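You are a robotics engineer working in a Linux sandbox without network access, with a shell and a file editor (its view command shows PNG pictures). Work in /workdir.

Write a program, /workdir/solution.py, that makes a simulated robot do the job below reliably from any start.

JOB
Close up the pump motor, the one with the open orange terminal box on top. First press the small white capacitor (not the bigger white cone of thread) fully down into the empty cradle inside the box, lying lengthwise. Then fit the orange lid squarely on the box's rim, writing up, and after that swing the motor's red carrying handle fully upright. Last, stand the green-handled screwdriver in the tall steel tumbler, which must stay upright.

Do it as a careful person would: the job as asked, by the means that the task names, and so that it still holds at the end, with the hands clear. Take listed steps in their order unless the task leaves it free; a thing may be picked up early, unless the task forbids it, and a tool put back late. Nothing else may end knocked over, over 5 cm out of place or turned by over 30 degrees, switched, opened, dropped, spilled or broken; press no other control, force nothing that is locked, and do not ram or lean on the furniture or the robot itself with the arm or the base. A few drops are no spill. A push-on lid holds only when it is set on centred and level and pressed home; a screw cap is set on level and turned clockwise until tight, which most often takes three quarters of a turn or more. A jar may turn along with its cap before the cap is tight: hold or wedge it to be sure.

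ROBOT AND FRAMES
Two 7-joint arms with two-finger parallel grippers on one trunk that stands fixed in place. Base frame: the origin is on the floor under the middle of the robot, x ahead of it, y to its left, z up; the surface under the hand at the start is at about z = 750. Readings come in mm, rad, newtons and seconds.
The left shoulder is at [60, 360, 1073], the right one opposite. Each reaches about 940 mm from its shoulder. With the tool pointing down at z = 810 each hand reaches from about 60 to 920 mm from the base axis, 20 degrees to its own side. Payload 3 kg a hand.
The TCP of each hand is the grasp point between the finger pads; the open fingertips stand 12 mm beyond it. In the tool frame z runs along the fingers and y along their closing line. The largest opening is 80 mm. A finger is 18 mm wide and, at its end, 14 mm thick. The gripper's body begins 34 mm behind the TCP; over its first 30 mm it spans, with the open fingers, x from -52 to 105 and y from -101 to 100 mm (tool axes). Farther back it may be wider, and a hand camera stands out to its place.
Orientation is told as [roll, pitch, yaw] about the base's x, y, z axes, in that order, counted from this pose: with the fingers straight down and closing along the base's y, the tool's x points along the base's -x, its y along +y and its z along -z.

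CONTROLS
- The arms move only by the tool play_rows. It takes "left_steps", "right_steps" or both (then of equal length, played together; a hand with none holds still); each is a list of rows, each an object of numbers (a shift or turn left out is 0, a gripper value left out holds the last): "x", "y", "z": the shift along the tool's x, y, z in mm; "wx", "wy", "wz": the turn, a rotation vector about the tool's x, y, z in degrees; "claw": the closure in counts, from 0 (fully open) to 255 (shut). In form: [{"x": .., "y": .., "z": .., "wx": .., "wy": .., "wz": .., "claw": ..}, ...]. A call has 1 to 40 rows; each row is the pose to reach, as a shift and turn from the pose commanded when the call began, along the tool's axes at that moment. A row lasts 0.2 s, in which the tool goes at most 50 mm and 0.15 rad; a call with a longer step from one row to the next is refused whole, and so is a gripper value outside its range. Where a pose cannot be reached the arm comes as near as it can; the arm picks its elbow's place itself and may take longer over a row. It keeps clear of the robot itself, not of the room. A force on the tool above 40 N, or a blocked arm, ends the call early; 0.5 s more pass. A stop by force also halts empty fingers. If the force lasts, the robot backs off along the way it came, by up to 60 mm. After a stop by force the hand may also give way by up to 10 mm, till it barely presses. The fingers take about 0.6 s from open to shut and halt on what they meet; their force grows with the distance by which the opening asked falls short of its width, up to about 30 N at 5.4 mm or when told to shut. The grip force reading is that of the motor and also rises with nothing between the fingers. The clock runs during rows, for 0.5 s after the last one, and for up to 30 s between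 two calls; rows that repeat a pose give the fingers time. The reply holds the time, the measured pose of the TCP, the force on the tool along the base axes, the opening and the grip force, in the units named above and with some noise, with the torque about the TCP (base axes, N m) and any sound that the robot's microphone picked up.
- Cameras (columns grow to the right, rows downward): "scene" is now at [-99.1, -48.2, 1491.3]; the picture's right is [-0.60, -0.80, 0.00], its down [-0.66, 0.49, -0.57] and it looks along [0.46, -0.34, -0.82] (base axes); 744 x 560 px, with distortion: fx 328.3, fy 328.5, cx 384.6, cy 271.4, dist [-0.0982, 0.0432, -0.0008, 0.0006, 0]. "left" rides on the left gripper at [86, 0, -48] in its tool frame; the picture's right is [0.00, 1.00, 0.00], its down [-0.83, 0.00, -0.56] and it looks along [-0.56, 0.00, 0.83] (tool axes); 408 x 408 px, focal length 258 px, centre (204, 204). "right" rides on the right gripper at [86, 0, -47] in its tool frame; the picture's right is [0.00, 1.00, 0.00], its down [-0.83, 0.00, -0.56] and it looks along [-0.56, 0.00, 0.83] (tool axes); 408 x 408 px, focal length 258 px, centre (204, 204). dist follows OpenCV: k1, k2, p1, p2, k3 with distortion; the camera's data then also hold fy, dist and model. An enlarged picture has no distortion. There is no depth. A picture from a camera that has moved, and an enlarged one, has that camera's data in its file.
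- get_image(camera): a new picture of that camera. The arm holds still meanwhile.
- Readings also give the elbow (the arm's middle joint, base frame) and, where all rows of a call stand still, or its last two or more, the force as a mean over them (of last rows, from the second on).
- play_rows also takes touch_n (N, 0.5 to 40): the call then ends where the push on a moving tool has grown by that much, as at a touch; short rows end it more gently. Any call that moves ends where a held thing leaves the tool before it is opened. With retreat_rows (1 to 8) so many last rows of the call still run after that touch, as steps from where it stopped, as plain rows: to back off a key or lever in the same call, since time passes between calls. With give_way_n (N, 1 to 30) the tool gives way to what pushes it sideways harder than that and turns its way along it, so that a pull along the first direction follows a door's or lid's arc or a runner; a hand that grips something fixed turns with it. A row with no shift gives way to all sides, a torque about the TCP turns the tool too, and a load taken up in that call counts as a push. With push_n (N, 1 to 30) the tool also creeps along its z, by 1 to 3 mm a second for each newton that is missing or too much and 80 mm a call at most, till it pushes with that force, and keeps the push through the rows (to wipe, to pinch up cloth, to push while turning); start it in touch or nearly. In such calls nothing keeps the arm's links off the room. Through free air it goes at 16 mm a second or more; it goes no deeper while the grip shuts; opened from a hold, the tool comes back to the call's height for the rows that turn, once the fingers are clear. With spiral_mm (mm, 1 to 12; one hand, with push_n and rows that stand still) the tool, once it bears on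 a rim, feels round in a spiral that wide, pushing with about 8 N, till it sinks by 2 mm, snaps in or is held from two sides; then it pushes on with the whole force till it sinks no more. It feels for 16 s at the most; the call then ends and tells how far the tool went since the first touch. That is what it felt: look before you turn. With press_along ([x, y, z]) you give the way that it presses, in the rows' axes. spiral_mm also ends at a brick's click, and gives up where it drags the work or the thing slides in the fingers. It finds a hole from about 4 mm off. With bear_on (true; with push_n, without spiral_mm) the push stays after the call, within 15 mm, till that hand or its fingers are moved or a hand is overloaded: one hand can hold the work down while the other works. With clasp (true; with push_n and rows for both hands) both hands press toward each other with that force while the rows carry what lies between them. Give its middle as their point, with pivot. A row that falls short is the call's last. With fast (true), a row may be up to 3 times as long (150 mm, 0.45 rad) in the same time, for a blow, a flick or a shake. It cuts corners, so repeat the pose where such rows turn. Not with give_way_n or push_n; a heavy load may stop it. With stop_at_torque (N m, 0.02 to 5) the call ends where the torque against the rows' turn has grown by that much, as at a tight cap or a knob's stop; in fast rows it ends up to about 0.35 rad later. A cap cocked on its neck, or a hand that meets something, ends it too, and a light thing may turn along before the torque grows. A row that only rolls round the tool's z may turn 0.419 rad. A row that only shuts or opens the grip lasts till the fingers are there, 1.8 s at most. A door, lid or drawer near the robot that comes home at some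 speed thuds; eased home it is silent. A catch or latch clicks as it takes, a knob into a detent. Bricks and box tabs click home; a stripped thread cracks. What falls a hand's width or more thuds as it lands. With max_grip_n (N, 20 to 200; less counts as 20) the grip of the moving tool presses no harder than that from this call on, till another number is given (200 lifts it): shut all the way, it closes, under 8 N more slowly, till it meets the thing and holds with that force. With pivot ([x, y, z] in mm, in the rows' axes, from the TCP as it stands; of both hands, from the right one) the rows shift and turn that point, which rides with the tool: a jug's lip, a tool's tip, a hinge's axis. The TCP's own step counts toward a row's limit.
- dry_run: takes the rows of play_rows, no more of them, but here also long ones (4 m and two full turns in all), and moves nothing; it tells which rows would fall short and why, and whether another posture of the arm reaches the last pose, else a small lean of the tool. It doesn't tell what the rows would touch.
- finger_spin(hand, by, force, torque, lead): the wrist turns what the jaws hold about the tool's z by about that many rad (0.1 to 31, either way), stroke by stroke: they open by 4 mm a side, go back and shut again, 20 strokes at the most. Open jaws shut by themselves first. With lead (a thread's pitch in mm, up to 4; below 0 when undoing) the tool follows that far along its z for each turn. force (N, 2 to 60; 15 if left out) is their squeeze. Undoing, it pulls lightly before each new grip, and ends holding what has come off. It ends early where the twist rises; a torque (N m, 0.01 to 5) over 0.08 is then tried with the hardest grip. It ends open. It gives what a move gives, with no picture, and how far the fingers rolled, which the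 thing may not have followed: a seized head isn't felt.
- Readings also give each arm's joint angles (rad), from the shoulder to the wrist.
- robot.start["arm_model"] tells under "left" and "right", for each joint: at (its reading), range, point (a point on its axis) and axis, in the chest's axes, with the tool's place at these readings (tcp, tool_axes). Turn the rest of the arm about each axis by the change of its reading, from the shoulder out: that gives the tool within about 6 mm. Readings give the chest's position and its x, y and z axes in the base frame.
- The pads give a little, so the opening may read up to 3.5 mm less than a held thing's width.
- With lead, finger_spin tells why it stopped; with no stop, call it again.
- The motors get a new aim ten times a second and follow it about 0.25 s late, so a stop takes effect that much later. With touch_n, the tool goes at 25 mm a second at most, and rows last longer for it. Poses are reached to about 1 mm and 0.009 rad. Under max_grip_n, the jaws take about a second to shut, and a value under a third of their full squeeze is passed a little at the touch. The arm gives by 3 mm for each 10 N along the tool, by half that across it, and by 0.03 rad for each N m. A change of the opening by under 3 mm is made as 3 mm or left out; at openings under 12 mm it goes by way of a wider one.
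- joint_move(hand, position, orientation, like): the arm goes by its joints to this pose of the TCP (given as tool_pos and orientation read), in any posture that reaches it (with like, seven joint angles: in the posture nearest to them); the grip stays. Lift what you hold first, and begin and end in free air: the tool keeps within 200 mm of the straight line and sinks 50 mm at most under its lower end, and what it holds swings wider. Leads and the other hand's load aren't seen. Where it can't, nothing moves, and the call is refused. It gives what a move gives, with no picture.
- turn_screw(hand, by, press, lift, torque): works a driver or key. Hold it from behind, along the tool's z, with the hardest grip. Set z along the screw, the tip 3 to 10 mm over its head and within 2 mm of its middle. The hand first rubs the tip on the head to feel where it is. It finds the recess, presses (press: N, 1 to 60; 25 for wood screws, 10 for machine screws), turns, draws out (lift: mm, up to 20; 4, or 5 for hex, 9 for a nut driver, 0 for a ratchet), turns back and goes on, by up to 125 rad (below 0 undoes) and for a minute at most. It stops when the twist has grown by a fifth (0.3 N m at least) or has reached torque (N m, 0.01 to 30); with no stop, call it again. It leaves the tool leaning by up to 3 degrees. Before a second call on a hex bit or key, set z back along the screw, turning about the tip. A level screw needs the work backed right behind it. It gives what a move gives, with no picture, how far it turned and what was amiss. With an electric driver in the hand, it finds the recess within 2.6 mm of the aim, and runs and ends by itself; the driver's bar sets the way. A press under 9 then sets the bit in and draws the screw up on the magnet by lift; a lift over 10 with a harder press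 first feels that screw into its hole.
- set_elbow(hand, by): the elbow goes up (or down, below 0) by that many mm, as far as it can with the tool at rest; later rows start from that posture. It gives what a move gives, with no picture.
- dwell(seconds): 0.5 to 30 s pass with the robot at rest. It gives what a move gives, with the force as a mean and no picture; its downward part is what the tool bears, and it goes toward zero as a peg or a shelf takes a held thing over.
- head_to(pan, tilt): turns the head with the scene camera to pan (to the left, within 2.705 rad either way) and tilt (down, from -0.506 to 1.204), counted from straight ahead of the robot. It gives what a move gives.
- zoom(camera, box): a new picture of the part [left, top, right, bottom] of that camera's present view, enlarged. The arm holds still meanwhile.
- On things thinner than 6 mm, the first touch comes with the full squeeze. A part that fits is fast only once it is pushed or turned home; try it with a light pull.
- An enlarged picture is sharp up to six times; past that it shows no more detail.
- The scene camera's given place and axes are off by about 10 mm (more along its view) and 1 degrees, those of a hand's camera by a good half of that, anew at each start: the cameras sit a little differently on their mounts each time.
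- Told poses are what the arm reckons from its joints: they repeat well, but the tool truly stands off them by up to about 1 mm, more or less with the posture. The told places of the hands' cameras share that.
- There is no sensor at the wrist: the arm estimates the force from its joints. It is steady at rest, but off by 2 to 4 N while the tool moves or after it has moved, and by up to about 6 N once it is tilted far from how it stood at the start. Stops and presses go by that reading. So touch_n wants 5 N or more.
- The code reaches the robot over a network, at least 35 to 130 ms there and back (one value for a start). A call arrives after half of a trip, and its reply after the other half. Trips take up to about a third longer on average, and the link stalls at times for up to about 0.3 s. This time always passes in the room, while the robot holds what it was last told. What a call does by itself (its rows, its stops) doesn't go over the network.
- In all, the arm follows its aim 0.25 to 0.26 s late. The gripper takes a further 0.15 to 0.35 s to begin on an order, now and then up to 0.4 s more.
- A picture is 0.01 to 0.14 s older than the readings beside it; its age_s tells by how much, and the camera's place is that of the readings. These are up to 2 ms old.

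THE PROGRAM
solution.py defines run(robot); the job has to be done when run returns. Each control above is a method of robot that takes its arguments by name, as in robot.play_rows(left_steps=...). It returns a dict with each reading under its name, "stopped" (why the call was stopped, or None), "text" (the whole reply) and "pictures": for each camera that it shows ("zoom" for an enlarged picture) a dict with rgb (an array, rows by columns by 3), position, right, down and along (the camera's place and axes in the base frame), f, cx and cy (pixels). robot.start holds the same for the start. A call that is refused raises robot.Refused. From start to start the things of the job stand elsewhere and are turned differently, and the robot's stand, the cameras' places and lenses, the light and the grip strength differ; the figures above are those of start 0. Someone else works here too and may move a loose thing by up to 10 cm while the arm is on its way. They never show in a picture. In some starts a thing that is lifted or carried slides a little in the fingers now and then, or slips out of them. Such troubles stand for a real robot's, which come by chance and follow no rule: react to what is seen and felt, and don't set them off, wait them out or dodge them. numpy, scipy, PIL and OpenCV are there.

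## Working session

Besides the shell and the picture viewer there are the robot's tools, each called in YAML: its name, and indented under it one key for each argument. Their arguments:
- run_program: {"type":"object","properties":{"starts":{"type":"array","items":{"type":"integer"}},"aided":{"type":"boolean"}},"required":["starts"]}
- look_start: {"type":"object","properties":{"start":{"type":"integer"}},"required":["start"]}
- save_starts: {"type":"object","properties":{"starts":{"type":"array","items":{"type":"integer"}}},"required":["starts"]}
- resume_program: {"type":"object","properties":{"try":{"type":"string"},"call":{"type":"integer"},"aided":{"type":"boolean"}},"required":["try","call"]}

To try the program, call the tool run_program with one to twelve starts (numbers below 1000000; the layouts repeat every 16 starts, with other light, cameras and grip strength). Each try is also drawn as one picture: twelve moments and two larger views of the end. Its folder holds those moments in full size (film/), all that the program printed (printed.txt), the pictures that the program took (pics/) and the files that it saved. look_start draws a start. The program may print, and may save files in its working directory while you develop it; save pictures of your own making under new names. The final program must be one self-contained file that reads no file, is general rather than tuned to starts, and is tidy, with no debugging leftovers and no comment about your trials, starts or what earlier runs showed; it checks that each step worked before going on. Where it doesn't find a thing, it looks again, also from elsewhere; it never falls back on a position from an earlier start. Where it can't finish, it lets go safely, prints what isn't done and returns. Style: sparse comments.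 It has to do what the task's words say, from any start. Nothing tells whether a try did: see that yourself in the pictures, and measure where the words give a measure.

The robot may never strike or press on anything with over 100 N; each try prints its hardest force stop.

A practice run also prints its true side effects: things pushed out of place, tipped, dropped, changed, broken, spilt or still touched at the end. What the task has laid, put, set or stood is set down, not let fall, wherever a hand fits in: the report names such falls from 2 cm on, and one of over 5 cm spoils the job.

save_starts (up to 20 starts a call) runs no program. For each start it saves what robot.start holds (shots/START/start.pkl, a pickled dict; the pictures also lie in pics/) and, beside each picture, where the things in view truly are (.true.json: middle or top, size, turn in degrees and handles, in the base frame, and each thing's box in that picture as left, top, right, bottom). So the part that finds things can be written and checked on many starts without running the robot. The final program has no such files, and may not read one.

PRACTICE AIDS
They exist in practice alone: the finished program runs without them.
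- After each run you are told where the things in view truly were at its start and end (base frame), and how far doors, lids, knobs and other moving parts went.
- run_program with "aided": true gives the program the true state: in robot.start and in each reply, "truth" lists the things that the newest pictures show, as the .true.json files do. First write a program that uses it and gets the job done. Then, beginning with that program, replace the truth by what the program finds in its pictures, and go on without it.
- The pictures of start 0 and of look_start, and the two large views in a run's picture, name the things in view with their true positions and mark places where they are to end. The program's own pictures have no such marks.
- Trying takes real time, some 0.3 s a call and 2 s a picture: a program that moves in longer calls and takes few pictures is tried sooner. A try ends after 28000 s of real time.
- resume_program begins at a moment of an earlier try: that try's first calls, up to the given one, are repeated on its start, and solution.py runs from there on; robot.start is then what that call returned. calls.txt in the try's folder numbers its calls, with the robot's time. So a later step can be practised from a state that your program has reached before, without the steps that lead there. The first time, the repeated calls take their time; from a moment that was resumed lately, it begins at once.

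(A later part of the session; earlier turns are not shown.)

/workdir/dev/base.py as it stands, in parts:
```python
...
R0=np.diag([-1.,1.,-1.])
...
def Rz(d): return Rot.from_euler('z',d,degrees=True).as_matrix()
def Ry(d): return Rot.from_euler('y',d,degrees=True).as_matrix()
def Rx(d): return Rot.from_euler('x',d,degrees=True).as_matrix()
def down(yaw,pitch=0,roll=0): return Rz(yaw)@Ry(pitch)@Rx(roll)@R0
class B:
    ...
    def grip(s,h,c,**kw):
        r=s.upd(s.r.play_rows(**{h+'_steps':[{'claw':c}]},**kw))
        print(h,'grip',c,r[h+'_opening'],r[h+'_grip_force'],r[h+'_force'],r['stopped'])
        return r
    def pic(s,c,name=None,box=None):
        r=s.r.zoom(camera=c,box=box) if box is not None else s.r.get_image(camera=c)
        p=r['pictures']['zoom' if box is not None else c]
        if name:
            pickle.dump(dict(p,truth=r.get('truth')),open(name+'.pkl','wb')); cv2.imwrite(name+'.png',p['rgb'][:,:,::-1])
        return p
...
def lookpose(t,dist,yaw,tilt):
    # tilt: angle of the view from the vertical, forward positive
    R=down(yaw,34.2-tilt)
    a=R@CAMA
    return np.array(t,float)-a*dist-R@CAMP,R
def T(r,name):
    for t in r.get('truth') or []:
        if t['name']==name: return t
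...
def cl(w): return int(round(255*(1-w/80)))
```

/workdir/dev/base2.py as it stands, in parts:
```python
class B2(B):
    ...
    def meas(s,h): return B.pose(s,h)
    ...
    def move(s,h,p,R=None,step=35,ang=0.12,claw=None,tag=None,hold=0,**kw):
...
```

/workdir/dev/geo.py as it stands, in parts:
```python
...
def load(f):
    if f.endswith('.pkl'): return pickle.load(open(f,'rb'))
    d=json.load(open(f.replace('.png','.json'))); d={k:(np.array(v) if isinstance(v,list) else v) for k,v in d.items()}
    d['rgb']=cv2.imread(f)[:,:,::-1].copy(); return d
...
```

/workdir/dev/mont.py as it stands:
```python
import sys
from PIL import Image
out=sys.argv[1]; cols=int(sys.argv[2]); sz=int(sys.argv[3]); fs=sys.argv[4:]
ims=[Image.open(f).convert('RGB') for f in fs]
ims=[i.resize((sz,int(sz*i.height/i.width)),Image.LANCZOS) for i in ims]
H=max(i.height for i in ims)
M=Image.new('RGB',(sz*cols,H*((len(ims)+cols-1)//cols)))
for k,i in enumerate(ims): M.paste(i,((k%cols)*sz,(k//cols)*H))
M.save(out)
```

View /workdir/pics/v.png

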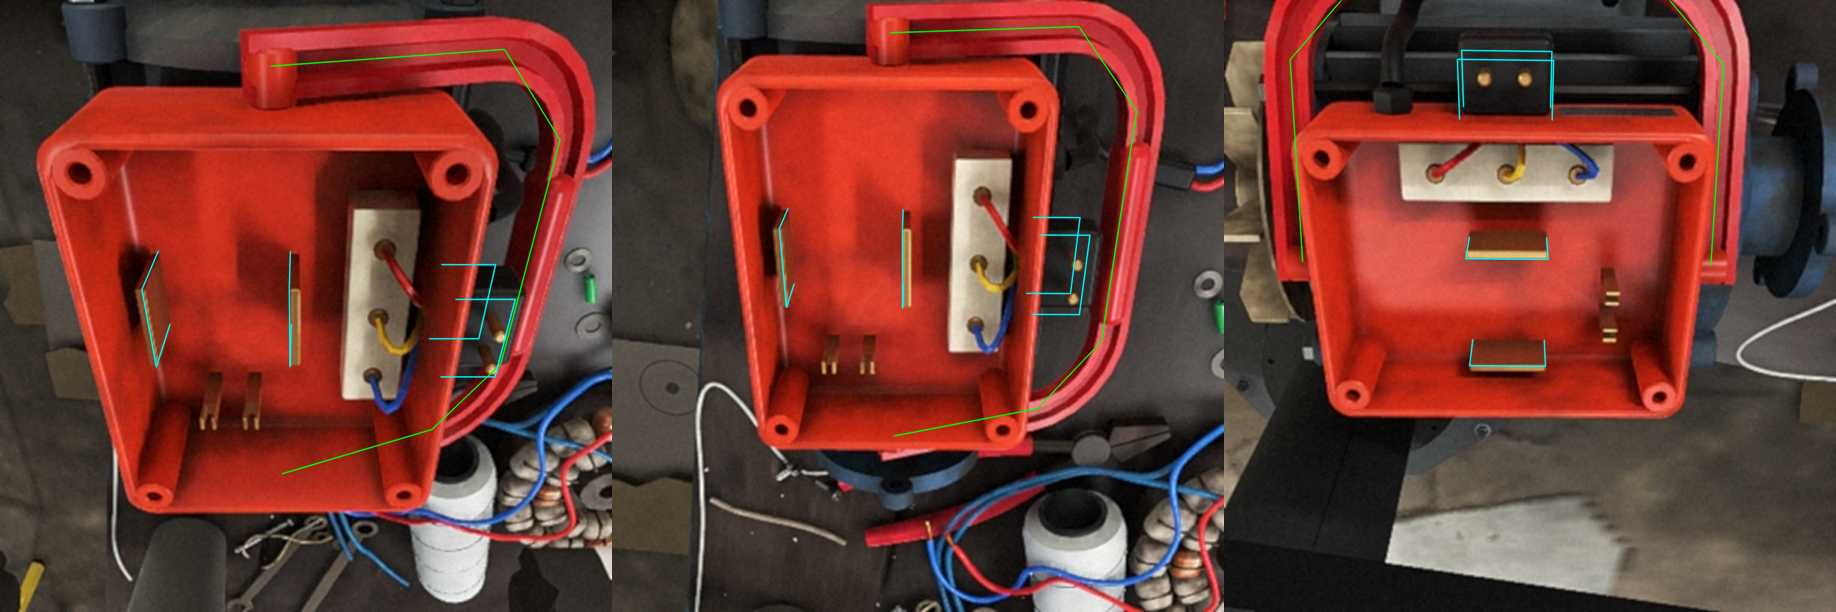

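```bash
cd /workdir && cat dev/base.py dev/base2.py > solution.py; cat >> solution.py <<'E'
def run(robot):
    b=B2(robot); h='left'; s=robot.start
    b.move('right',[445,-520,1150],down(0))
    c=T(s,'terminal box lid'); C=np.array(c['centre']); y=c['yaw']; C[2]=777
    rim=np.array(T(s,'terminal box rim')['top']); Rb=Rz(-79.2); U,V,Z=Rb.T
    def st(n='terminal box lid'):
        t=T(robot.get_image(camera=h),n); return t and [t.get(k) for k in('centre','yaw','tilt','foot_top_z','now')]
    R=down(y); P=C+R[:,0]*48
    b.move(h,P+[0,0,200],R); b.move(h,P+[0,0,25],R,claw=cl(66))
    b.move(h,P+[0,0,-5],R,step=3,touch_n=6); b.grip(h,255); b.pic(h,'t0')
    b.move(h,P+[0,0,220],R); print('P',st()); b.pic(h,'t1')
    R=down(-79.2); P=rim+R[:,0]*48+[0,0,22]
    b.move(h,P+[0,0,40],R); print('P',st()); b.pic('scene','t2',[330,220,450,340])
    for off in (V*4,U*4,V*2,V*0):
        b.move(h,P+off+[0,0,8],R)
        b.move(h,P+off+[0,0,-8],R,step=2,touch_n=6,tag='P set'); print('P',off,st())
        if off.any(): b.move(h,P+off+[0,0,8],R)
    b.grip(h,cl(66)); print('P',st()); b.move(h,P+[0,0,40],R)
    b.move(h,rim+[0,0,50],R,claw=cl(30),hold=2)
    r=b.move(h,rim+[0,0,25],R,step=2,touch_n=25,tag='P press'); print('P',st())
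    b.move(h,rim+[0,0,120],R,claw=cl(30)); b.pic(h,'t3')
    def hp(ang,a,back=0,u=26):
        an=np.radians(ang); aa=np.radians(a)
        zt=-np.sin(aa)*V-np.cos(aa)*Z; yt=np.cos(aa)*V-np.sin(aa)*Z
        return rim+u*U+79*np.sin(an)*V+(79*np.cos(an)-19)*Z-back*zt, np.c_[np.cross(yt,zt),yt,zt]
    b.move(h,*hp(110,52,90),tag='P pre'); b.pic(h,'h0')
    b.move(h,*hp(110,52,25)); r=b.move(h,*hp(110,52,3),step=3,touch_n=6,tag='P in'); b.pic(h,'h1'); print(r['left_joint angles'])
    if not r['stopped']:
        b.grip(h,255); b.pic(h,'h2')
        for ang in range(100,-11,-10):
            r=b.move(h,*hp(ang,52-(110-ang)*0.6,3),step=4,tag='P %d'%ang); print('P',st('carrying handle')[-1])
            if r['stopped'] or np.linalg.norm(r['left_force'])>25: break
        b.pic(h,'h3'); b.grip(h,cl(30))
    p,R=b.cmd[h]; b.move(h,p-R[:,2]*80,R); print('P',st('carrying handle')); b.pic(h,'h4')
    b.move(h,[450,200,1150],down(0),claw=0)
    S=np.array(T(s,'green screwdriver')['centre']); seen={}
    h='right'
    b.move(h,[550,-300,1100],down(0))
    for k,(d,yaw,tilt) in enumerate([((0,0,0),0,20),((-90,30,0),0,10),((50,-40,0),0,35),((-70,100,0),50,25),((-70,-100,0),-30,25)]):
        b.move(h,*lookpose(S+d,300,yaw,tilt)); p=b.pic(h,'sv%d'%k,[104,104,304,304])
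        for t in pickle.load(open('sv%d.pkl'%k,'rb'))['truth']: seen[t['name']+str(t.get('centre'))]=t
    for t in seen.values():
        if 'centre' in t and np.linalg.norm(t['centre']-S)<190: print('N',{k:v for k,v in t.items() if k!='box'})
    b.move('left',[500,130,1050],down(0),claw=cl(40))
    b.move('right',[450,-250,1100],down(60)); b.move('right',[500,-200,1000],down(90,-55))
    b.pic('right','g0',[104,104,304,304]); print('G',b.meas('left'))
    b.move('left',[500,130,1050],down(-90)); b.pic('right','g1',[104,104,304,304]); print('G',b.meas('left'))
E
```

```text
(no output)
```

run_program:
  starts: [10]
  aided: true

```text
start 10: the program ran to its end; ended at 92 s after 89 calls; force stops 0; side effects: none; picture: runs/008_start10/film.png
truly, at the start (base frame, mm): new capacitor middle [650.0, 18.0, 766.0], turned -90.0 degrees; capacitor cradle top [465.0, -132.0, 869.0], turned -79.0 degrees; terminal box lid middle [485.0, 49.0, 763.0], turned -92.0 degrees; terminal box rim top [479.0, -129.0, 902.0], turned -79.0 degrees; carrying handle middle [536.0, -118.0, 862.0], turned to -110.0 degrees (shut -110.0, open 0.0); green screwdriver middle [800.0, -189.0, 760.0], turned -90.0 degrees; steel tumbler middle [461.0, -436.0, 807.0], turned -90.0 degrees; white thread cone middle [628.0, -347.0, 777.0], turned -69.0 degrees; thin wire offcut middle [534.0, -420.0, 757.0]; thin wire offcut middle [525.0, -421.0, 755.0]; rusty 12 mm nut middle [556.0, -409.0, 753.0], turned -21.0 degrees; long tie bolt middle [514.0, -418.0, 753.0], turned -126.0 degrees; 18 mm steel washer middle [576.0, -420.0, 751.0], turned -90.0 degrees; teal wire middle [600.0, -338.0, 761.0]; combination spanner middle [528.0, -454.0, 754.0], turned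 -107.0 degrees; combination spanner middle [573.0, -467.0, 754.0], turned -98.0 degrees
truly, at the end (base frame, mm): new capacitor middle [650.0, 18.0, 766.0], turned -90.0 degrees; capacitor cradle top [465.0, -132.0, 869.0], turned -79.0 degrees; terminal box lid middle [485.0, 75.0, 763.0], turned -73.0 degrees; terminal box rim top [479.0, -129.0, 902.0], turned -79.0 degrees; carrying handle middle [536.0, -118.0, 862.0], turned to -110.0 degrees (shut -110.0, open 0.0); green screwdriver middle [800.0, -189.0, 760.0], turned -90.0 degrees; steel tumbler middle [461.0, -436.0, 807.0], turned -90.0 degrees; pump motor middle [483.0, -148.0, 826.0], turned -79.0 degrees; black motor cable middle [545.0, -94.0, 809.0]; motor fan middle [466.0, -60.0, 812.0], turned to -0.0 degrees (shut 0.0, open 360.0); pliers handle middle [552.0, -271.0, 756.0], turned to -0.0 degrees (shut 0.0, open 30.0); red pliers middle [572.0, -287.0, 756.0], turned -151.0 degrees; lid screw middle [450.0, -305.0, 753.0], turned 2.0 degrees; lid screw middle [474.0, -312.0, 753.0], turned -68.0 degrees; blue motor lead middle [646.0, -183.0, 769.0]; red motor lead middle [654.0, -235.0, 776.0]
truly, parts that move: carrying handle turns from -110 (shut) to 0 (open) degrees: -110 at the start, -110 to -110 on the way, -110 at the end; motor fan turns from 0 (shut) to 360 (open) degrees: 0 at the start, 0 to 0 on the way, -0 at the end; pliers handle turns from 0 (shut) to 30 (open) degrees: -0 at the start, -0 to -0 on the way, -0 at the end; cooler motor shaft turns from 0 (shut) to 360 (open) degrees: -0 at the start, -0 to -0 on the way, -0 at the end
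9.0, 760.0], 'size': [168.0, 24.0, 21.0], 'yaw': -90.0, 'tilt': 0, 'foot_top_z': [750.0, 771.0], 'handles': [[800.0, -137.0, 760.0]]}
N {'name': 'grey cooler motor', 'centre': [852.0, -256.0, 809.0], 'size': [160.0, 113.0, 118.0], 'yaw': -87.0, 'tilt': 0, 'foot_top_z': [750.0, 867.0]}
N {'name': 'teal wire', 'centre': [886.0, -217.0, 813.0], 'corners': [[1008.0, -205.0, 754.0], [1016.0, -193.0, 755.0], [773.0, -236.0, 779.0], [773.0, -236.0, 779.0]], 'top_z': 869.0}
N {'name': 'red tape roll', 'centre': [695.0, -185.0, 758.0], 'size': [46.0, 46.0, 16.0], 'yaw': -90.0, 'tilt': 0, 'foot_top_z': [750.0, 766.0]}
N {'name': 'red motor lead', 'centre': [654.0, -235.0, 776.0], 'corners': [[699.0, -340.0, 782.0], [687.0, -81.0, 759.0], [608.0, -115.0, 752.0], [559.0, -341.0, 762.0]], 'top_z': 805.0}
N {'name': 'blue motor lead', 'centre': [646.0, -183.0, 769.0], 'corners': [[707.0, 14.0, 767.0], [695.0, 17.0, 761.0], [543.0, -353.0, 756.0], [581.0, -378.0, 754.0]], 'top_z': 805.0}
N {'name': 'ceiling fan stator', 'centre': [717.0, -298.0, 765.0], 'size': [138.0, 138.0, 30.0], 'yaw': -90.0, 'tilt': 0, 'foot_top_z': [750.0, 780.0]}
N {'name': 'wire connector', 'centre': [694.0, -109.0, 754.0], 'size': [22.0, 10.0, 9.0], 'yaw': -75.0, 'tilt': 0, 'foot_top_z': [750.0, 759.0]}
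N {'name': '18 mm steel washer', 'centre': [663.0, -195.0, 751.0], 'size': [18.0, 18.0, 2.0], 'yaw': -90.0, 'tilt': 0, 'foot_top_z': [750.0, 752.0]}
N {'name': 'rubber gasket ring', 'centre': [689.0, -109.0, 751.0], 'size': [42.0, 42.0, 3.0], 'yaw': -90.0, 'tilt': 0, 'foot_top_z': [750.0, 753.0]}
N {'name': 'green wire sleeve', 'centre': [648.0, -172.0, 753.0], 'size': [16.0, 5.0, 5.0], 'yaw': -60.0, 'tilt': 0, 'foot_top_z': [750.0, 755.0]}
N {'name': '14 mm steel washer', 'centre': [635.0, -158.0, 751.0], 'size': [14.0, 14.0, 2.0], 'yaw': -90.0, 'tilt': 0, 'foot_top_z': [750.0, 752.0]}
N {'name': 'cooler motor shaft', 'centre': [857.0, -358.0, 810.0], 'moves': 'turns', 'axis': [0.05, -1.0, 0.0], 'pivot': [852.0, -256.0, 810.0], 'now': -0.0, 'shut_open': [0.0, 360.0]}
G (array([ 500.1,  129.3, 1051.5]), array([[-9.99996000e-01,  1.99999867e-03,  1.99999467e-03],
       [ 1.99999467e-03,  9.99998000e-01, -3.99999467e-06],
       [-1.99999867e-03, -4.23516474e-22, -9.99998000e-01]]))
G (array([ 500.6,  129.4, 1051.4]), array([[ 2.03670658e-04,  9.99991975e-01,  4.00100760e-03],
       [ 9.99987479e-01, -2.23671437e-04,  4.99912437e-03],
       [ 4.99997917e-03,  3.99993933e-03, -9.99979500e-01]]))
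```

```bash
cd /workdir && grep -v '^None' runs/008_start10/printed.txt | sed "s/'//g; s/\.0\b//g; s/stopped in row.*changed/STOP/" | cut -c1-230 | head -75; cd runs/008_start10; python3 ../../dev/mont.py ../../pics/v.png 5 360 t1.png t3.png h0.png h2.png h3.png h4.png sv0.png sv3.png g0.png g1.png
```

```text
left grip 255 54.7 31.8 [-0.9, -0.2, 1.1] None
P [[485, 75, 763], -73, 0, [750, 777], None]
P [[485, 75, 763], -73, 0, [750, 777], None]
P set [473.6 -81.  915. ] err [-0.3  0.1 -1. ] [ 0.   0.  -0.1]  [0, 3.4, 0.2] 0 []
P [3.929149   0.74952526 0.        ] [[485, 75, 763], -73, 0, [750, 777], None]
P set [470.  -85.1 915.8] err [-0.8  0.7 -0.2] [ 0.   0.  -0.1]  [0.5, 1.7, 0.2] 0 []
P [ 0.74952526 -3.929149   -0.        ] [[485, 75, 763], -73, 0, [750, 777], None]
P set [471.5 -81.5 915.8] err [-0.5 -0.  -0.2] [ 0.   0.  -0.1]  [-1.4, 1.1, -1.1] 0 []
P [1.9645745  0.37476263 0.        ] [[485, 75, 763], -73, 0, [750, 777], None]
P set [469.7 -81.9 915. ] err [-0.3 -0.  -1. ] [ 0.   0.  -0.1]  [-1.1, 0.1, 1.7] 0 []
P [0. 0. 0.] [[485, 75, 763], -73, 0, [750, 777], None]
left grip 45 65.7 0.1 [-1, 0, 1.5] None
P [[485, 75, 763], -73, 0, [750, 777], None]
P press [ 478.6 -128.1  926.4] err [-0.4  0.9 -0.6] [0.2  0.16 0.02]  [0.2, -0.2, 1.1] 29.6 []
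P [[485, 75, 763], -73, 0, [750, 777], None]
P pre [ 583.5 -127.2  941.5] err [-43.    0.1  30.1] [  2.72 -14.33  -0.1 ]  [-1.9, 2.9, 0.4] 29.6 []
P in [ 575.7 -128.1  920.3] err [16.6 12.1 62.5] [  1.93 -10.92   0.21]  [-0.3, 2.8, 0.8] 29.6 []
[0.496, 1.323, 0.457, 0.396, 0.113, 1.918, -0.642]
left grip 255 0 25.1 [-0.2, 3, 1] None
P 100 [ 560.7 -135.   877.2] err [-1.7  4.6  5.8] [-0.3  -0.57  0.36]  [1.6, 5.8, 13.7] 0 []
P -110
P 90 [ 562.5 -141.   879.1] err [-0.9 -1.6 -6.2] [ 0.3  -0.07  0.13]  [-1.4, 1.3, 0.1] 0 []
P -110
P 80 [ 562.  -143.6  897.7] err [ 0.1 -4.  -1.5] [ 1.01 -2.57 -0.34]  [-1.5, 2.3, -0.6] 0 []
P -110
P 70 [ 557.2 -144.9  911.5] err [-1.  -4.5 -1.2] [ 0.95 -2.54 -0.22]  [-2.2, 3.5, -0.2] 0 []
P -110
P 60 [ 550.8 -146.   923.2] err [-1.4 -4.5 -2.1] [ 0.76 -2.48 -0.22]  [-0.6, 2, -1.2] 0 []
P -110
P 50 [ 544.8 -143.2  936.9] err [ 0.7 -0.2  0.2] [-0.13  0.08 -0.1 ]  [-0.6, 1.7, 0] 0 []
P -110
P 40 [ 534.5 -145.2  946.6] err [ 0.2 -0.3  0.1] [ 0.1  0.1 -0.1]  [-1.6, 0.7, -0.5] 0 []
P -110
P 30 [ 523.4 -147.2  954.3] err [ 0.5 -0.1 -0.1] [0.21 0.11 0.02]  [0.4, 2.3, -2] 0 []
P -110
P 20 [ 510.8 -149.8  960.1] err [ 0.5 -0.3 -0.1] [0.17 0.03 0.02]  [0, 1.1, -2.7] 0 []
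P -110
P 10 [ 496.6 -152.6  964.1] err [-0.3 -0.6  0.3] [ 0.13 -0.06 -0.27]  [0.5, 2.7, -0.5] 0 []
P -110
P 0 [ 483.3 -154.8  965.7] err [ 0.1 -0.1  0.8] [ 0.04 -0.21  0.07]  [-0.8, 0.9, -1.5] 0 []
P -110
P -10 [ 469.7 -157.5  964.1] err [ 0.3 -0.2  0.5] [0.11 0.03 0.07]  [-0.4, 1.4, -2] 0 []
P -110
left grip 159 30 0.1 [-0.2, 1.3, -2.1] None
P [[536, -118, 862], None, None, None, -110]
N {name: green screwdriver, centre: [800, -189, 760], size: [168, 24, 21], yaw: -90, tilt: 0, foot_top_z: [750, 771], handles: [[800, -137, 760]]}
N {name: grey cooler motor, centre: [852, -256, 809], size: [160, 113, 118], yaw: -87, tilt: 0, foot_top_z: [750, 867]}
N {name: teal wire, centre: [886, -217, 813], corners: [[1008, -205, 754], [1016, -193, 755], [773, -236, 779], [773, -236, 779]], top_z: 869}
N {name: red tape roll, centre: [695, -185, 758], size: [46, 46, 16], yaw: -90, tilt: 0, foot_top_z: [750, 766]}
N {name: red motor lead, centre: [654, -235, 776], corners: [[699, -340, 782], [687, -81, 759], [608, -115, 752], [559, -341, 762]], top_z: 805}
N {name: blue motor lead, centre: [646, -183, 769], corners: [[707, 14, 767], [695, 17, 761], [543, -353, 756], [581, -378, 754]], top_z: 805}
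N {name: ceiling fan stator, centre: [717, -298, 765], size: [138, 138, 30], yaw: -90, tilt: 0, foot_top_z: [750, 780]}
N {name: wire connector, centre: [694, -109, 754], size: [22, 10, 9], yaw: -75, tilt: 0, foot_top_z: [750, 759]}
N {name: 18 mm steel washer, centre: [663, -195, 751], size: [18, 18, 2], yaw: -90, tilt: 0, foot_top_z: [750, 752]}
N {name: rubber gasket ring, centre: [689, -109, 751], size: [42, 42, 3], yaw: -90, tilt: 0, foot_top_z: [750, 753]}
N {name: green wire sleeve, centre: [648, -172, 753], size: [16, 5, 5], yaw: -60, tilt: 0, foot_top_z: [750, 755]}
N {name: 14 mm steel washer, centre: [635, -158, 751], size: [14, 14, 2], yaw: -90, tilt: 0, foot_top_z: [750, 752]}
N {name: cooler motor shaft, centre: [857, -358, 810], moves: turns, axis: [0.05, -1, 0], pivot: [852, -256, 810], now: -0, shut_open: [0, 360]}
G (array([ 500.1,  129.3, 1051.5]), array([[-9.99996000e-01,  1.99999867e-03,  1.99999467e-03],
       [ 1.99999467e-03,  9.99998000e-01, -3.99999467e-06],
       [-1.99999867e-03, -4.23516474e-22, -9.99998000e-01]]))
G (array([ 500.6,  129.4, 1051.4]), array([[ 2.03670658e-04,  9.99991975e-01,  4.00100760e-03],
       [ 9.99987479e-01, -2.23671437e-04,  4.99912437e-03],
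       [ 4.99997917e-03,  3.99993933e-03, -9.99979500e-01]]))
```

View /workdir/pics/v.png

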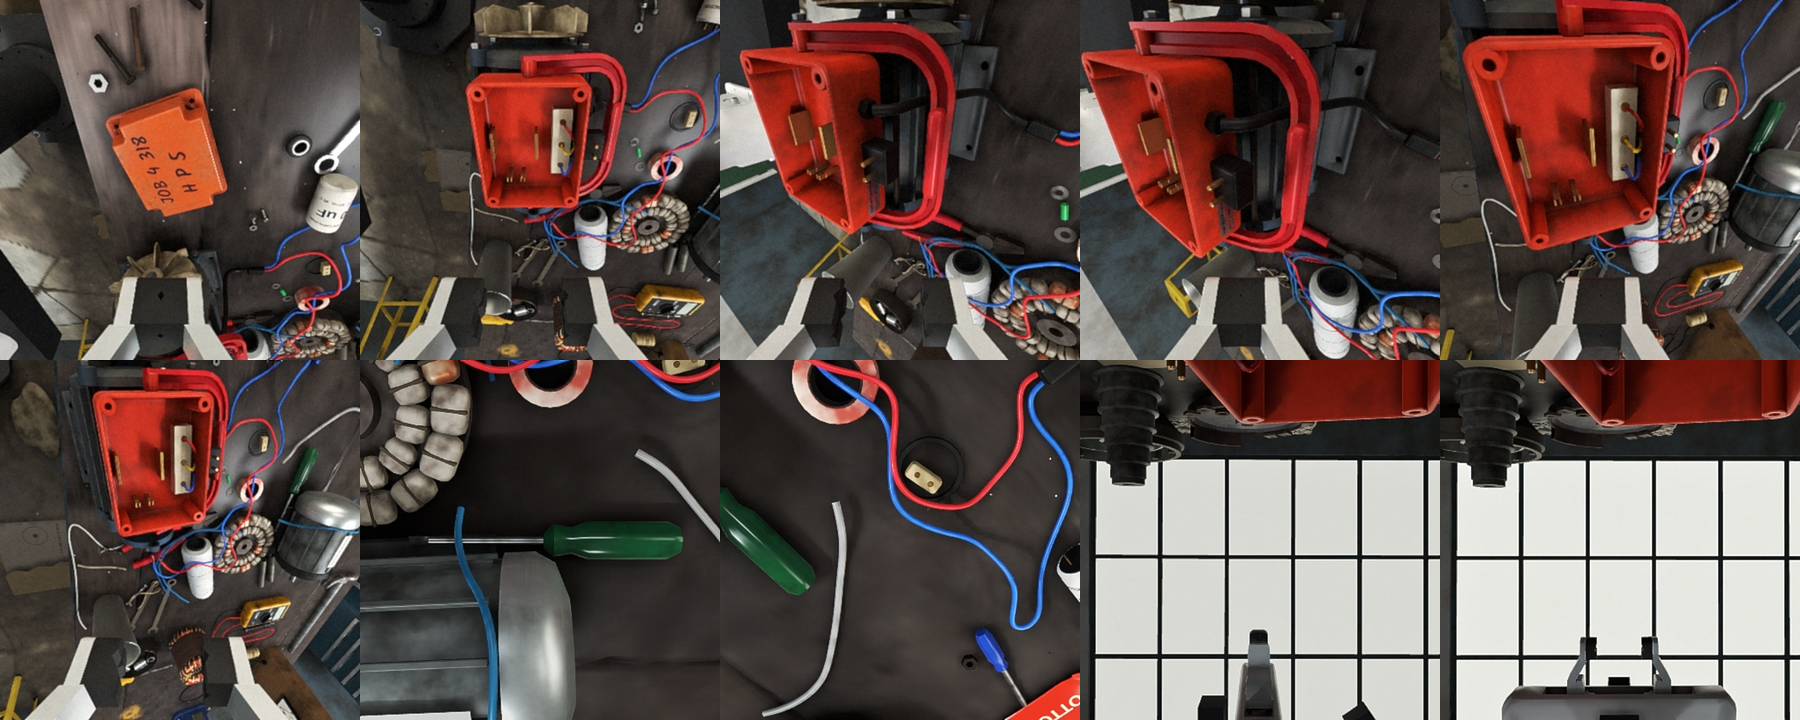

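```bash
cd /workdir && cat dev/base.py dev/base2.py > solution.py; cat >> solution.py <<'E'
def run(robot):
    b=B2(robot); h='left'; s=robot.start
    def st(n='terminal box lid'):
        t=T(robot.get_image(camera=h),n); return t and [t.get(k) for k in('centre','yaw','tilt','foot_top_z')]
    c=T(s,'terminal box lid'); C=np.array(c['centre']); y=c['yaw']; C[2]=777
    R=down(y); ey=R[:,1]
    b.move(h,C+[0,0,200],R)
    tip=np.array([0,40.,12])
    def at(v,z,t):
        Rt=R@Rx(t); return C+ey*v+[0,0,z]-Rt@tip,Rt
    b.move(h,*at(43,10,10)); b.move(h,*at(43,-6,10),step=4,touch_n=6,tag='P a')
    b.move(h,*at(36,-6,10),step=1.5,tag='P b'); print('P',st())
    b.move(h,*at(36,-6,0),ang=0.03,touch_n=6,tag='P c'); print('P',st()); b.pic(h,'c0')
    r=b.move(h,*at(36,-18,0),step=3,touch_n=8,tag='P d'); print('P',st())
    if not r['stopped']:
        b.grip(h,255); b.move(h,*at(36,100,0),tag='P up'); print('P',st()); b.pic(h,'c1')
        b.move(h,*at(36,-10,0)); b.move(h,*at(36,-20,0),step=3,touch_n=6,tag='P dn'); print('P',st()); b.grip(h,0)
    b.move(h,*at(36,60,0),step=6); c=st(); print('P',c)
    C=np.array([*c[0][:2],777]); R=down(c[1])
    for d,step in((47,5),(48,35)):
        P=C+R[:,0]*d
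        b.move(h,P+[0,0,25],R,claw=cl(66),hold=2)
        b.move(h,P+[0,0,-7],R,step=3,touch_n=6,tag='P tab'); b.grip(h,255); print('P',st())
        b.move(h,P+[0,0,10],R,step=step,tag='P up'); print('P',st()); b.pic(h,'t%d'%d)
        b.move(h,P+[0,0,60],R,step=step,tag='P up'); print('P',st())
        robot.dwell(seconds=5); print('P',st())
        b.move(h,P+[0,0,-7],R,step=5,touch_n=6,tag='P dn'); b.grip(h,cl(66)); b.move(h,P+[0,0,60],R); c=st(); print('P',c)
        C=np.array([*c[0][:2],777]); R=down(c[1])
E
```

```text
(no output)
```

run_program:
  starts: [12]
  aided: true

```text
start 12: the program ran to its end; ended at 55 s after 42 calls; force stops 0; side effects: none; picture: runs/009_start12/film.png
truly, at the start (base frame, mm): new capacitor middle [650.0, 18.0, 766.0], turned -90.0 degrees; capacitor cradle top [465.0, -132.0, 869.0], turned -79.0 degrees; terminal box lid middle [500.0, 65.0, 763.0], turned -90.0 degrees; terminal box rim top [479.0, -129.0, 902.0], turned -79.0 degrees; carrying handle middle [536.0, -118.0, 862.0], turned to -110.0 degrees (shut -110.0, open 0.0); green screwdriver middle [800.0, -189.0, 760.0], turned -90.0 degrees; steel tumbler middle [431.0, -395.0, 807.0], turned 176.0 degrees; motor fan middle [466.0, -60.0, 812.0], turned to 0.0 degrees (shut 0.0, open 360.0); white thread cone middle [628.0, -347.0, 777.0], turned -69.0 degrees; thin wire offcut middle [534.0, -420.0, 757.0]; rusty casing bolt middle [464.0, 173.0, 753.0], turned 90.0 degrees; thin wire offcut middle [525.0, -421.0, 755.0]; casing bolt middle [496.0, 202.0, 753.0], turned -34.0 degrees; casing bolt middle [446.0, 161.0, 753.0], turned 124.0 degrees; long tie bolt middle [514.0, -418.0, 753.0], turned -126.0 degrees; rusty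 12 mm nut middle [556.0, -409.0, 753.0], turned -21.0 degrees
truly, at the end (base frame, mm): new capacitor middle [650.0, 18.0, 766.0], turned -90.0 degrees; capacitor cradle top [465.0, -132.0, 869.0], turned -79.0 degrees; terminal box lid middle [496.0, 63.0, 763.0], turned -91.0 degrees; terminal box rim top [479.0, -129.0, 902.0], turned -79.0 degrees; carrying handle middle [536.0, -118.0, 862.0], turned to -110.0 degrees (shut -110.0, open 0.0); green screwdriver middle [800.0, -189.0, 760.0], turned -90.0 degrees; steel tumbler middle [431.0, -395.0, 807.0], turned 176.0 degrees; rusty casing bolt middle [464.0, 173.0, 753.0], turned 90.0 degrees; casing bolt middle [446.0, 161.0, 753.0], turned 124.0 degrees; 13 mm steel nut middle [430.0, 145.0, 753.0], turned -90.0 degrees; casing bolt middle [496.0, 202.0, 753.0], turned -34.0 degrees; shaft seal middle [606.0, 83.0, 753.0], turned -90.0 degrees; cotton string middle [529.0, 254.0, 752.0]; brass impeller middle [435.0, 252.0, 757.0], turned -90.0 degrees; motor fan middle [466.0, -60.0, 812.0], turned to 0.0 degrees (shut 0.0, open 360.0); cotton string middle [514.0, 269.0, 753.0]
truly, parts that move: carrying handle turns from -110 (shut) to 0 (open) degrees: -110 at the start, -110 to -110 on the way, -110 at the end; motor fan turns from 0 (shut) to 360 (open) degrees: 0 at the start, 0 to 0 on the way, 0 at the end
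P a [506.2  65.7 789.4] err [ 0.5  0.7 -0.4] [ 0.29 -0.03 -0.18]  [0.6, -1.4, 0.4] 80.0 []
P b [499.1  65.5 789.4] err [ 0.4  0.5 -0.4] [ 0.17 -0.09 -0.18]  [1.2, -1.4, 0.9] 80.0 []
P [[495.0, 65.0, 763.0], -90.0, 0, [750.0, 777.0]]
P c [497.3  65.4 788. ] err [1.3 0.4 5. ] [ 0.    2.29 -0.07] stopped in row 6 (left hand): the force on the tool changed  [-0.2, 0.3, 1.5] 80.0 []
P [[494.0, 65.0, 763.0], -90.0, 0, [750.0, 777.0]]
P d [498.8  65.9 788.9] err [ 2.8  0.9 17.9] [-0.11  0.92 -0.18] stopped in row 2 (left hand): the force on the tool changed  [1.3, 0.3, 1.4] 80.0 []
P [[494.0, 64.0, 763.0], -91.0, 0, [750.0, 777.0]]
None [489.4  65.2 849.2] err [-6.6  0.2  0.2] [ 0.11 -6.59 -0.08]  [1.5, 0.3, -0.3] 80.0 []
P [[494.0, 64.0, 763.0], -91.0, 0, [750.0, 777.0]]
P tab [494.3 111.  789.6] err [-0.5  0.  19.6] [-0.23 -0.11  0.19] stopped in row 6 (left hand): the force on the tool changed  [1.1, -1.0, 0.7] 65.9 []
left grip 255 0.0 19.7 [1.6, -2.3, 0.1] None
P [[494.0, 64.0, 763.0], -90.0, 0, [750.0, 777.0]]
P up [494.8 110.6 789.6] err [-0.  -0.4  2.6] [-0.23 -0.11  0.07]  [-0.6, -0.3, 6.1] 0.0 []
P [[494.0, 64.0, 763.0], -90.0, 0, [750.0, 777.0]]
P up [494.3 111.4 836.8] err [-0.5  0.4 -0.2] [-0.17  0.    0.19]  [0.0, 0.4, 0.5] 0.0 []
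P [[494.0, 64.0, 763.0], -90.0, 0, [750.0, 777.0]]
P [[494.0, 64.0, 763.0], -90.0, 0, [750.0, 777.0]]
P dn [494.5 111.  789.6] err [-0.3  0.  19.6] [-0.17 -0.11  0.19] stopped in row 12 (left hand): the force on the tool changed [0.0, 0.0, 0.1] 0.0 []
left grip 45 65.9 0.0 [0.0, -0.1, 0.0] None
P [[496.0, 64.0, 763.0], -91.0, 0, [750.0, 777.0]]
P tab [497.2 112.5 770.2] err [0.4 0.5 0.2] [-0.06 -0.11  0.19]  [0.5, -0.5, 0.7] 65.9 []
left grip 255 55.0 25.9 [0.8, -0.4, 0.6] None
P [[496.0, 63.0, 764.0], -91.0, 0, [750.0, 777.0]]
P up [496.1 112.6 786.8] err [-0.7  0.6 -0.2] [-0.06 -0.11  0.19]  [2.1, 0.1, -0.7] 55.0 []
P [[495.0, 63.0, 780.0], -91.0, 0, [767.0, 794.0]]
P up [496.7 112.3 836.7] err [-0.1  0.3 -0.3] [-0.06  0.    0.19]  [0.2, -0.3, -0.5] 55.0 []
P [[495.0, 63.0, 830.0], -91.0, 0, [817.0, 844.0]]
P [[495.0, 63.0, 830.0], -91.0, 0, [817.0, 844.0]]
P dn [497.  112.2 770.1] err [0.2 0.2 0.1] [-0.06  0.    0.19] stopped in row 14 (left hand): the force on the tool changed [0.6, -0.1, 0.7] 55.0 []
left grip 45 65.9 0.0 [0.3, 0.0, 0.1] None
P [[496.0, 63.0, 763.0], -91.0, 0, [750.0, 777.0]]
```

```bash
cd /workdir && cat dev/base.py dev/base2.py > solution.py; cat >> solution.py <<'E'
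def run(robot):
    b=B2(robot); h='left'; s=robot.start
    def st(n='terminal box lid'):
        t=T(robot.get_image(camera=h),n); return t and [t.get(k) for k in('centre','yaw','tilt','foot_top_z','now')]
    c=T(s,'terminal box lid'); C=np.array(c['centre']); y=c['yaw']; C[2]=777
    b.move('right',[445,-520,1150],down(0))
    b.move(h,C+[0,0,200],down(0),claw=255)
    b.move(h,C+[0,0,200],down(45))
    for name,R,pt in [('roll30',down(0)@Rx(30),None),('roll45',down(0)@Rx(45),None),('p50',Rz(90)@Ry(50)@R0,[-30,0,-45]),('p70',Rz(90)@Ry(70)@R0,[-30,0,-45])]:
        if pt is None: pt=[0,100*np.sign(-R[2,1]),-34]
        P=C-R@pt
        b.move(h,P+[0,0,150],R); b.move(h,P+[0,0,45],R)
        b.move(h,P+[0,0,-15],R,step=4,touch_n=6)
        q,Q=b.meas(h); print('HULL',name,'support %.1f'%(q[2]-777),'dir',np.round(-Q[2],3),b.last['left_joint angles'])
        b.move(h,P+[0,0,150],R)
    b.move(h,C+[0,0,200],down(0)); c=st(); C[:2]=c[0][:2]; y=c[1]
    rim=np.array(T(s,'terminal box rim')['top']); Rb=Rz(-79.2); U,V,Z=Rb.T
    R=down(y); P=C+R[:,0]*48
    b.move(h,P+[0,0,200],R); b.move(h,P+R[:,0]*3+[0,0,25],R,claw=cl(66))
    b.move(h,P+R[:,0]*3+[0,0,-7],R,step=3,touch_n=6); b.move(h,P+[0,0,-7],R,step=2); b.grip(h,255); b.pic(h,'t0')
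    b.move(h,P+[0,0,220],R); print('P',st()); b.pic(h,'t1')
    R=down(-79.2); P=rim+R[:,0]*48+[0,0,20]
    b.move(h,P+[0,0,40],R); print('P',st()); b.pic(h,'t2')
    for off in (V*4,U*4,V*2,V*0):
        b.move(h,P+off+[0,0,8],R)
        b.move(h,P+off+[0,0,-8],R,step=2,touch_n=6); print('P',np.round(off),st())
        if off.any(): b.move(h,P+off+[0,0,8],R)
    b.grip(h,cl(66)); print('P',st()); b.move(h,P+[0,0,40],R)
    b.move(h,rim+[0,0,50],R,claw=cl(30),hold=2)
    r=b.move(h,rim+[0,0,25],R,step=2,touch_n=25,tag='P press'); print('P',st())
    b.move(h,rim+[0,0,120],R,claw=cl(30)); b.pic(h,'t3')
    b.move(h,[450,300,1150],down(0),claw=0); h='right'
    def hp(ang,a,back=0,u=26):
        an=np.radians(ang); aa=np.radians(a)
        zt=-np.sin(aa)*V-np.cos(aa)*Z; yt=-(np.cos(aa)*V-np.sin(aa)*Z)
        return rim+u*U+79*np.sin(an)*V+(79*np.cos(an)-19)*Z-back*zt, np.c_[np.cross(yt,zt),yt,zt]
    b.move(h,rim+[80,-50,150],down(100),claw=cl(30))
    b.move(h,*hp(110,52,80),tag='P pre'); b.pic(h,'h0')
    b.move(h,*hp(110,52,25)); r=b.move(h,*hp(110,52,3),step=3,touch_n=6,tag='P in'); b.pic(h,'h1'); print(r['right_joint angles'])
    if not r['stopped']:
        b.grip(h,255); b.pic(h,'h2')
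        for ang in range(100,-11,-10):
            r=b.move(h,*hp(ang,52-(110-ang)*0.6,3),step=4); print('H',ang,r['right_force'],r['right_opening'],st('carrying handle')[-1])
            if r['stopped'] or np.linalg.norm(r['right_force'])>25: break
        b.pic(h,'h3'); b.grip(h,cl(30))
    p,R=b.cmd[h]; b.move(h,p-R[:,2]*80,R); print('P',st('carrying handle')); b.pic(h,'h4')
E
```

```text
(no output)
```

run_program:
  starts: [12]
  aided: true

```text
start 12: the program ran to its end; ended at 111 s after 94 calls; force stops 1, the hardest at 40 N; side effects: none; picture: runs/010_start12/film.png
truly, at the start (base frame, mm): new capacitor middle [650.0, 18.0, 766.0], turned -90.0 degrees; capacitor cradle top [465.0, -132.0, 869.0], turned -79.0 degrees; terminal box lid middle [500.0, 65.0, 763.0], turned -90.0 degrees; terminal box rim top [479.0, -129.0, 902.0], turned -79.0 degrees; carrying handle middle [536.0, -118.0, 862.0], turned to -110.0 degrees (shut -110.0, open 0.0); green screwdriver middle [800.0, -189.0, 760.0], turned -90.0 degrees; steel tumbler middle [431.0, -395.0, 807.0], turned 176.0 degrees; motor fan middle [466.0, -60.0, 812.0], turned to 0.0 degrees (shut 0.0, open 360.0); white thread cone middle [628.0, -347.0, 777.0], turned -69.0 degrees; thin wire offcut middle [534.0, -420.0, 757.0]; rusty casing bolt middle [464.0, 173.0, 753.0], turned 90.0 degrees; thin wire offcut middle [525.0, -421.0, 755.0]; casing bolt middle [496.0, 202.0, 753.0], turned -34.0 degrees; casing bolt middle [446.0, 161.0, 753.0], turned 124.0 degrees; long tie bolt middle [514.0, -418.0, 753.0], turned -126.0 degrees; rusty 12 mm nut middle [556.0, -409.0, 753.0], turned -21.0 degrees
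truly, at the end (base frame, mm): new capacitor middle [650.0, 18.0, 766.0], turned -90.0 degrees; capacitor cradle top [461.0, -135.0, 869.0], turned -82.0 degrees; terminal box lid middle [475.0, -133.0, 912.0], turned -82.0 degrees; terminal box rim top [475.0, -133.0, 902.0], turned -82.0 degrees; carrying handle middle [475.0, -133.0, 945.0], turned to -0.2 degrees (shut -110.0, open 0.0); green screwdriver middle [800.0, -189.0, 760.0], turned -90.0 degrees; steel tumbler middle [431.0, -395.0, 807.0], turned 176.0 degrees; pump motor middle [478.0, -152.0, 826.0], turned -82.0 degrees; motor fan middle [466.0, -64.0, 812.0], turned to -18.0 degrees (shut 0.0, open 360.0); black motor cable middle [544.0, -98.0, 809.0]; pliers handle middle [552.0, -271.0, 756.0], turned to -0.0 degrees (shut 0.0, open 30.0); taped cable joint middle [596.0, -112.0, 755.0], turned 0.0 degrees; red pliers middle [572.0, -287.0, 756.0], turned -151.0 degrees; thick cotton string middle [449.0, -342.0, 752.0]; blue motor lead middle [646.0, -182.0, 769.0]; red motor lead middle [654.0, -235.0, 776.0]
truly, parts that move: carrying handle turns from -110 (shut) to 0 (open) degrees: -110 at the start, -110 to 0 on the way, -0.2 at the end; motor fan turns from 0 (shut) to 360 (open) degrees: 0 at the start, -18 to 0 on the way, -18 at the end; pliers handle turns from 0 (shut) to 30 (open) degrees: -0 at the start, -0 to -0 on the way, -0 at the end
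 -1.9, 0.1] 29.8 ['stops so far: 1, the hardest at 40 N']
P in [ 559.5 -139.6  857.9] err [0.4 0.6 0.1] [ 0.13 -0.07  0.1 ]  [0.4, -2.7, 2.7] 29.8 ['stops so far: 1, the hardest at 40 N']
[0.302, 0.86, 0.079, 1.353, 0.094, 1.824, -1.401]
right grip 255 15.0 26.5 [-3.9, -2.6, 4.9] None
None [ 561.2 -139.3  868.8] err [-1.2  0.3 -2.6] [ 0.12 -0.61 -0.02]  [-4.3, -0.9, -5.3] 15.4 ['stops so far: 1, the hardest at 40 N']
H 100 [-4.3, -0.9, -5.3] 15.4 -102.2
None [ 563.  -138.9  884.5] err [-0.4  0.5 -0.8] [-0.04 -0.42  0.1 ]  [-1.5, -1.5, -2.6] 15.7 ['stops so far: 1, the hardest at 40 N']
H 90 [-1.5, -1.5, -2.6] 15.7 -91.0
None [ 562.1 -139.4  898.5] err [ 0.2  0.2 -0.7] [ 0.08 -0.42  0.1 ]  [-1.9, -4.1, -3.1] 16.0 ['stops so far: 1, the hardest at 40 N']
H 80 [-1.9, -4.1, -3.1] 16.0 -81.3
None [ 558.9 -139.9  912.7] err [0.7 0.5 0. ] [ 0.16 -0.24 -0.02]  [1.2, 2.3, -1.8] 16.3 ['stops so far: 1, the hardest at 40 N']
H 70 [1.2, 2.3, -1.8] 16.3 -71.4
None [ 552.9 -141.1  926.2] err [0.7 0.4 0.9] [ 0.13 -0.67 -0.02]  [3.3, 1.0, -0.2] 16.3 ['stops so far: 1, the hardest at 40 N']
H 60 [3.3, 1.0, -0.2] 16.3 -61.0
None [ 545.6 -142.3  937.5] err [1.5 0.7 0.8] [ 0.08 -0.41 -0.02]  [1.6, -0.9, -0.9] 16.3 ['stops so far: 1, the hardest at 40 N']
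H 50 [1.6, -0.9, -0.9] 16.3 -51.5
None [ 536.7 -144.   946.7] err [2.4 0.9 0.2] [ 0.26 -1.38 -0.02]  [7.4, 0.8, -4.7] 16.3 ['stops so far: 1, the hardest at 40 N']
H 40 [7.4, 0.8, -4.7] 16.3 -42.6
None [ 524.5 -146.5  956.8] err [1.6 0.6 2.4] [ 0.15 -0.49 -0.02]  [2.7, -1.7, 2.1] 16.3 ['stops so far: 1, the hardest at 40 N']
H 30 [2.7, -1.7, 2.1] 16.3 -31.5
None [ 512.2 -148.8  963.2] err [1.9 0.7 3. ] [ 0.09 -0.46  0.04]  [3.0, 0.0, 4.9] 16.0 ['stops so far: 1, the hardest at 40 N']
H 20 [3.0, 0.0, 4.9] 16.0 -21.8
None [ 498.1 -151.4  967.9] err [1.2 0.6 4.1] [ 0.08 -0.42 -0.02]  [0.6, -1.5, 4.2] 15.7 ['stops so far: 1, the hardest at 40 N']
H 10 [0.6, -1.5, 4.2] 15.7 -11.7
None [ 483.6 -154.4  969.7] err [0.4 0.3 4.8] [ 0.07 -0.37 -0.02]  [-0.4, -2.1, 8.2] 15.4 ['stops so far: 1, the hardest at 40 N']
H 0 [-0.4, -2.1, 8.2] 15.4 -1.3
None [ 475.8 -158.8  969.1] err [ 6.4 -1.5  5.5] [ 0.2  -0.48 -1.28]  [19.5, -6.1, 7.7] 16.0 ['stops so far: 1, the hardest at 40 N']
H -10 [19.5, -6.1, 7.7] 16.0 0.0
right grip 159 29.8 0.0 [0.4, -2.3, 1.7] None
None [ 442.5 -162.2 1039. ] err [-5.7  1.4 -5. ] [-0.04  0.57  1.09]  [1.8, -2.0, -0.2] 29.8 ['stops so far: 1, the hardest at 40 N']
P [[475.0, -133.0, 945.0], None, None, None, -0.2]
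```

```bash
cd /workdir && grep -v '^None' runs/010_start12/printed.txt | sed "s/'//g; s/\.0\b//g; s/stopped in row.*changed/STOP/" | cut -c1-170 | head -20; cd runs/010_start12; python3 ../../dev/mont.py ../../pics/v.png 4 360 t0.png t1.png t2.png t3.png h0.png h2.png h3.png h4.png
```

```text
HULL roll30 support 88.9 dir [-0.002  0.503  0.864] [0.298, 0.419, 0.436, 2.21, 0.852, 0.312, -0.117]
HULL roll45 support 76.6 dir [-0.003  0.707  0.707] [0.182, 0.468, 0.496, 2.187, 1.424, 0.426, -0.728]
HULL p50 support 11 dir [-0.766 -0.003  0.643] [0.164, 0.592, 0.396, 2.18, 1.627, 0.548, 0.511]
HULL p70 support 33.6 dir [-0.94  -0.001  0.34 ] [0.056, 0.618, 0.368, 2.211, 1.738, 0.93, 0.318]
left grip 255 55 26 [-0.1, 0, -0.6] None
P [[500, 65, 990], -90, 0, [977, 1004], None]
P [[479, -131, 955], -79, 0, [941, 969], None]
P [4. 1. 0.] [[483, -129, 916], -79, 1, [901, 931], None]
P [ 1. -4. -0.] [[480, -134, 914], -79, 2, [899, 929], None]
P [2. 0. 0.] [[481, -129, 916], -79, 2, [900, 932], None]
P [0. 0. 0.] [[479, -130, 913], -79, 1, [899, 927], None]
left grip 45 66.2 0.1 [0.3, -0.1, 0.8] None
P [[479, -130, 912], -79, 0, [899, 926], None]
P press [ 479.4 -129.2  938.5] err [ 0.4 -0.2 11.5] [-0.23 -0.04  0.07]  [-5, 3.4, 22] 29.8 [stops so far: 1, the hardest at 40 N]
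P [[479, -130, 912], -79, 0, [899, 926], None]
P pre [ 618.9 -128.1  904.9] err [ 0.2  0.7 -0.3] [ 0.13 -0.07  0.21]  [-0.5, -2.4, 0] 29.8 [stops so far: 1, the hardest at 40 N]
P in [ 559.5 -139.6  857.9] err [0.4 0.6 0.1] [ 0.13 -0.07  0.1 ]  [0.4, -2.7, 2.7] 29.8 [stops so far: 1, the hardest at 40 N]
[0.302, 0.86, 0.079, 1.353, 0.094, 1.824, -1.401]
right grip 255 15 26.5 [-3.9, -2.6, 4.9] None
H 100 [-4.3, -0.9, -5.3] 15.4 -102.2
```

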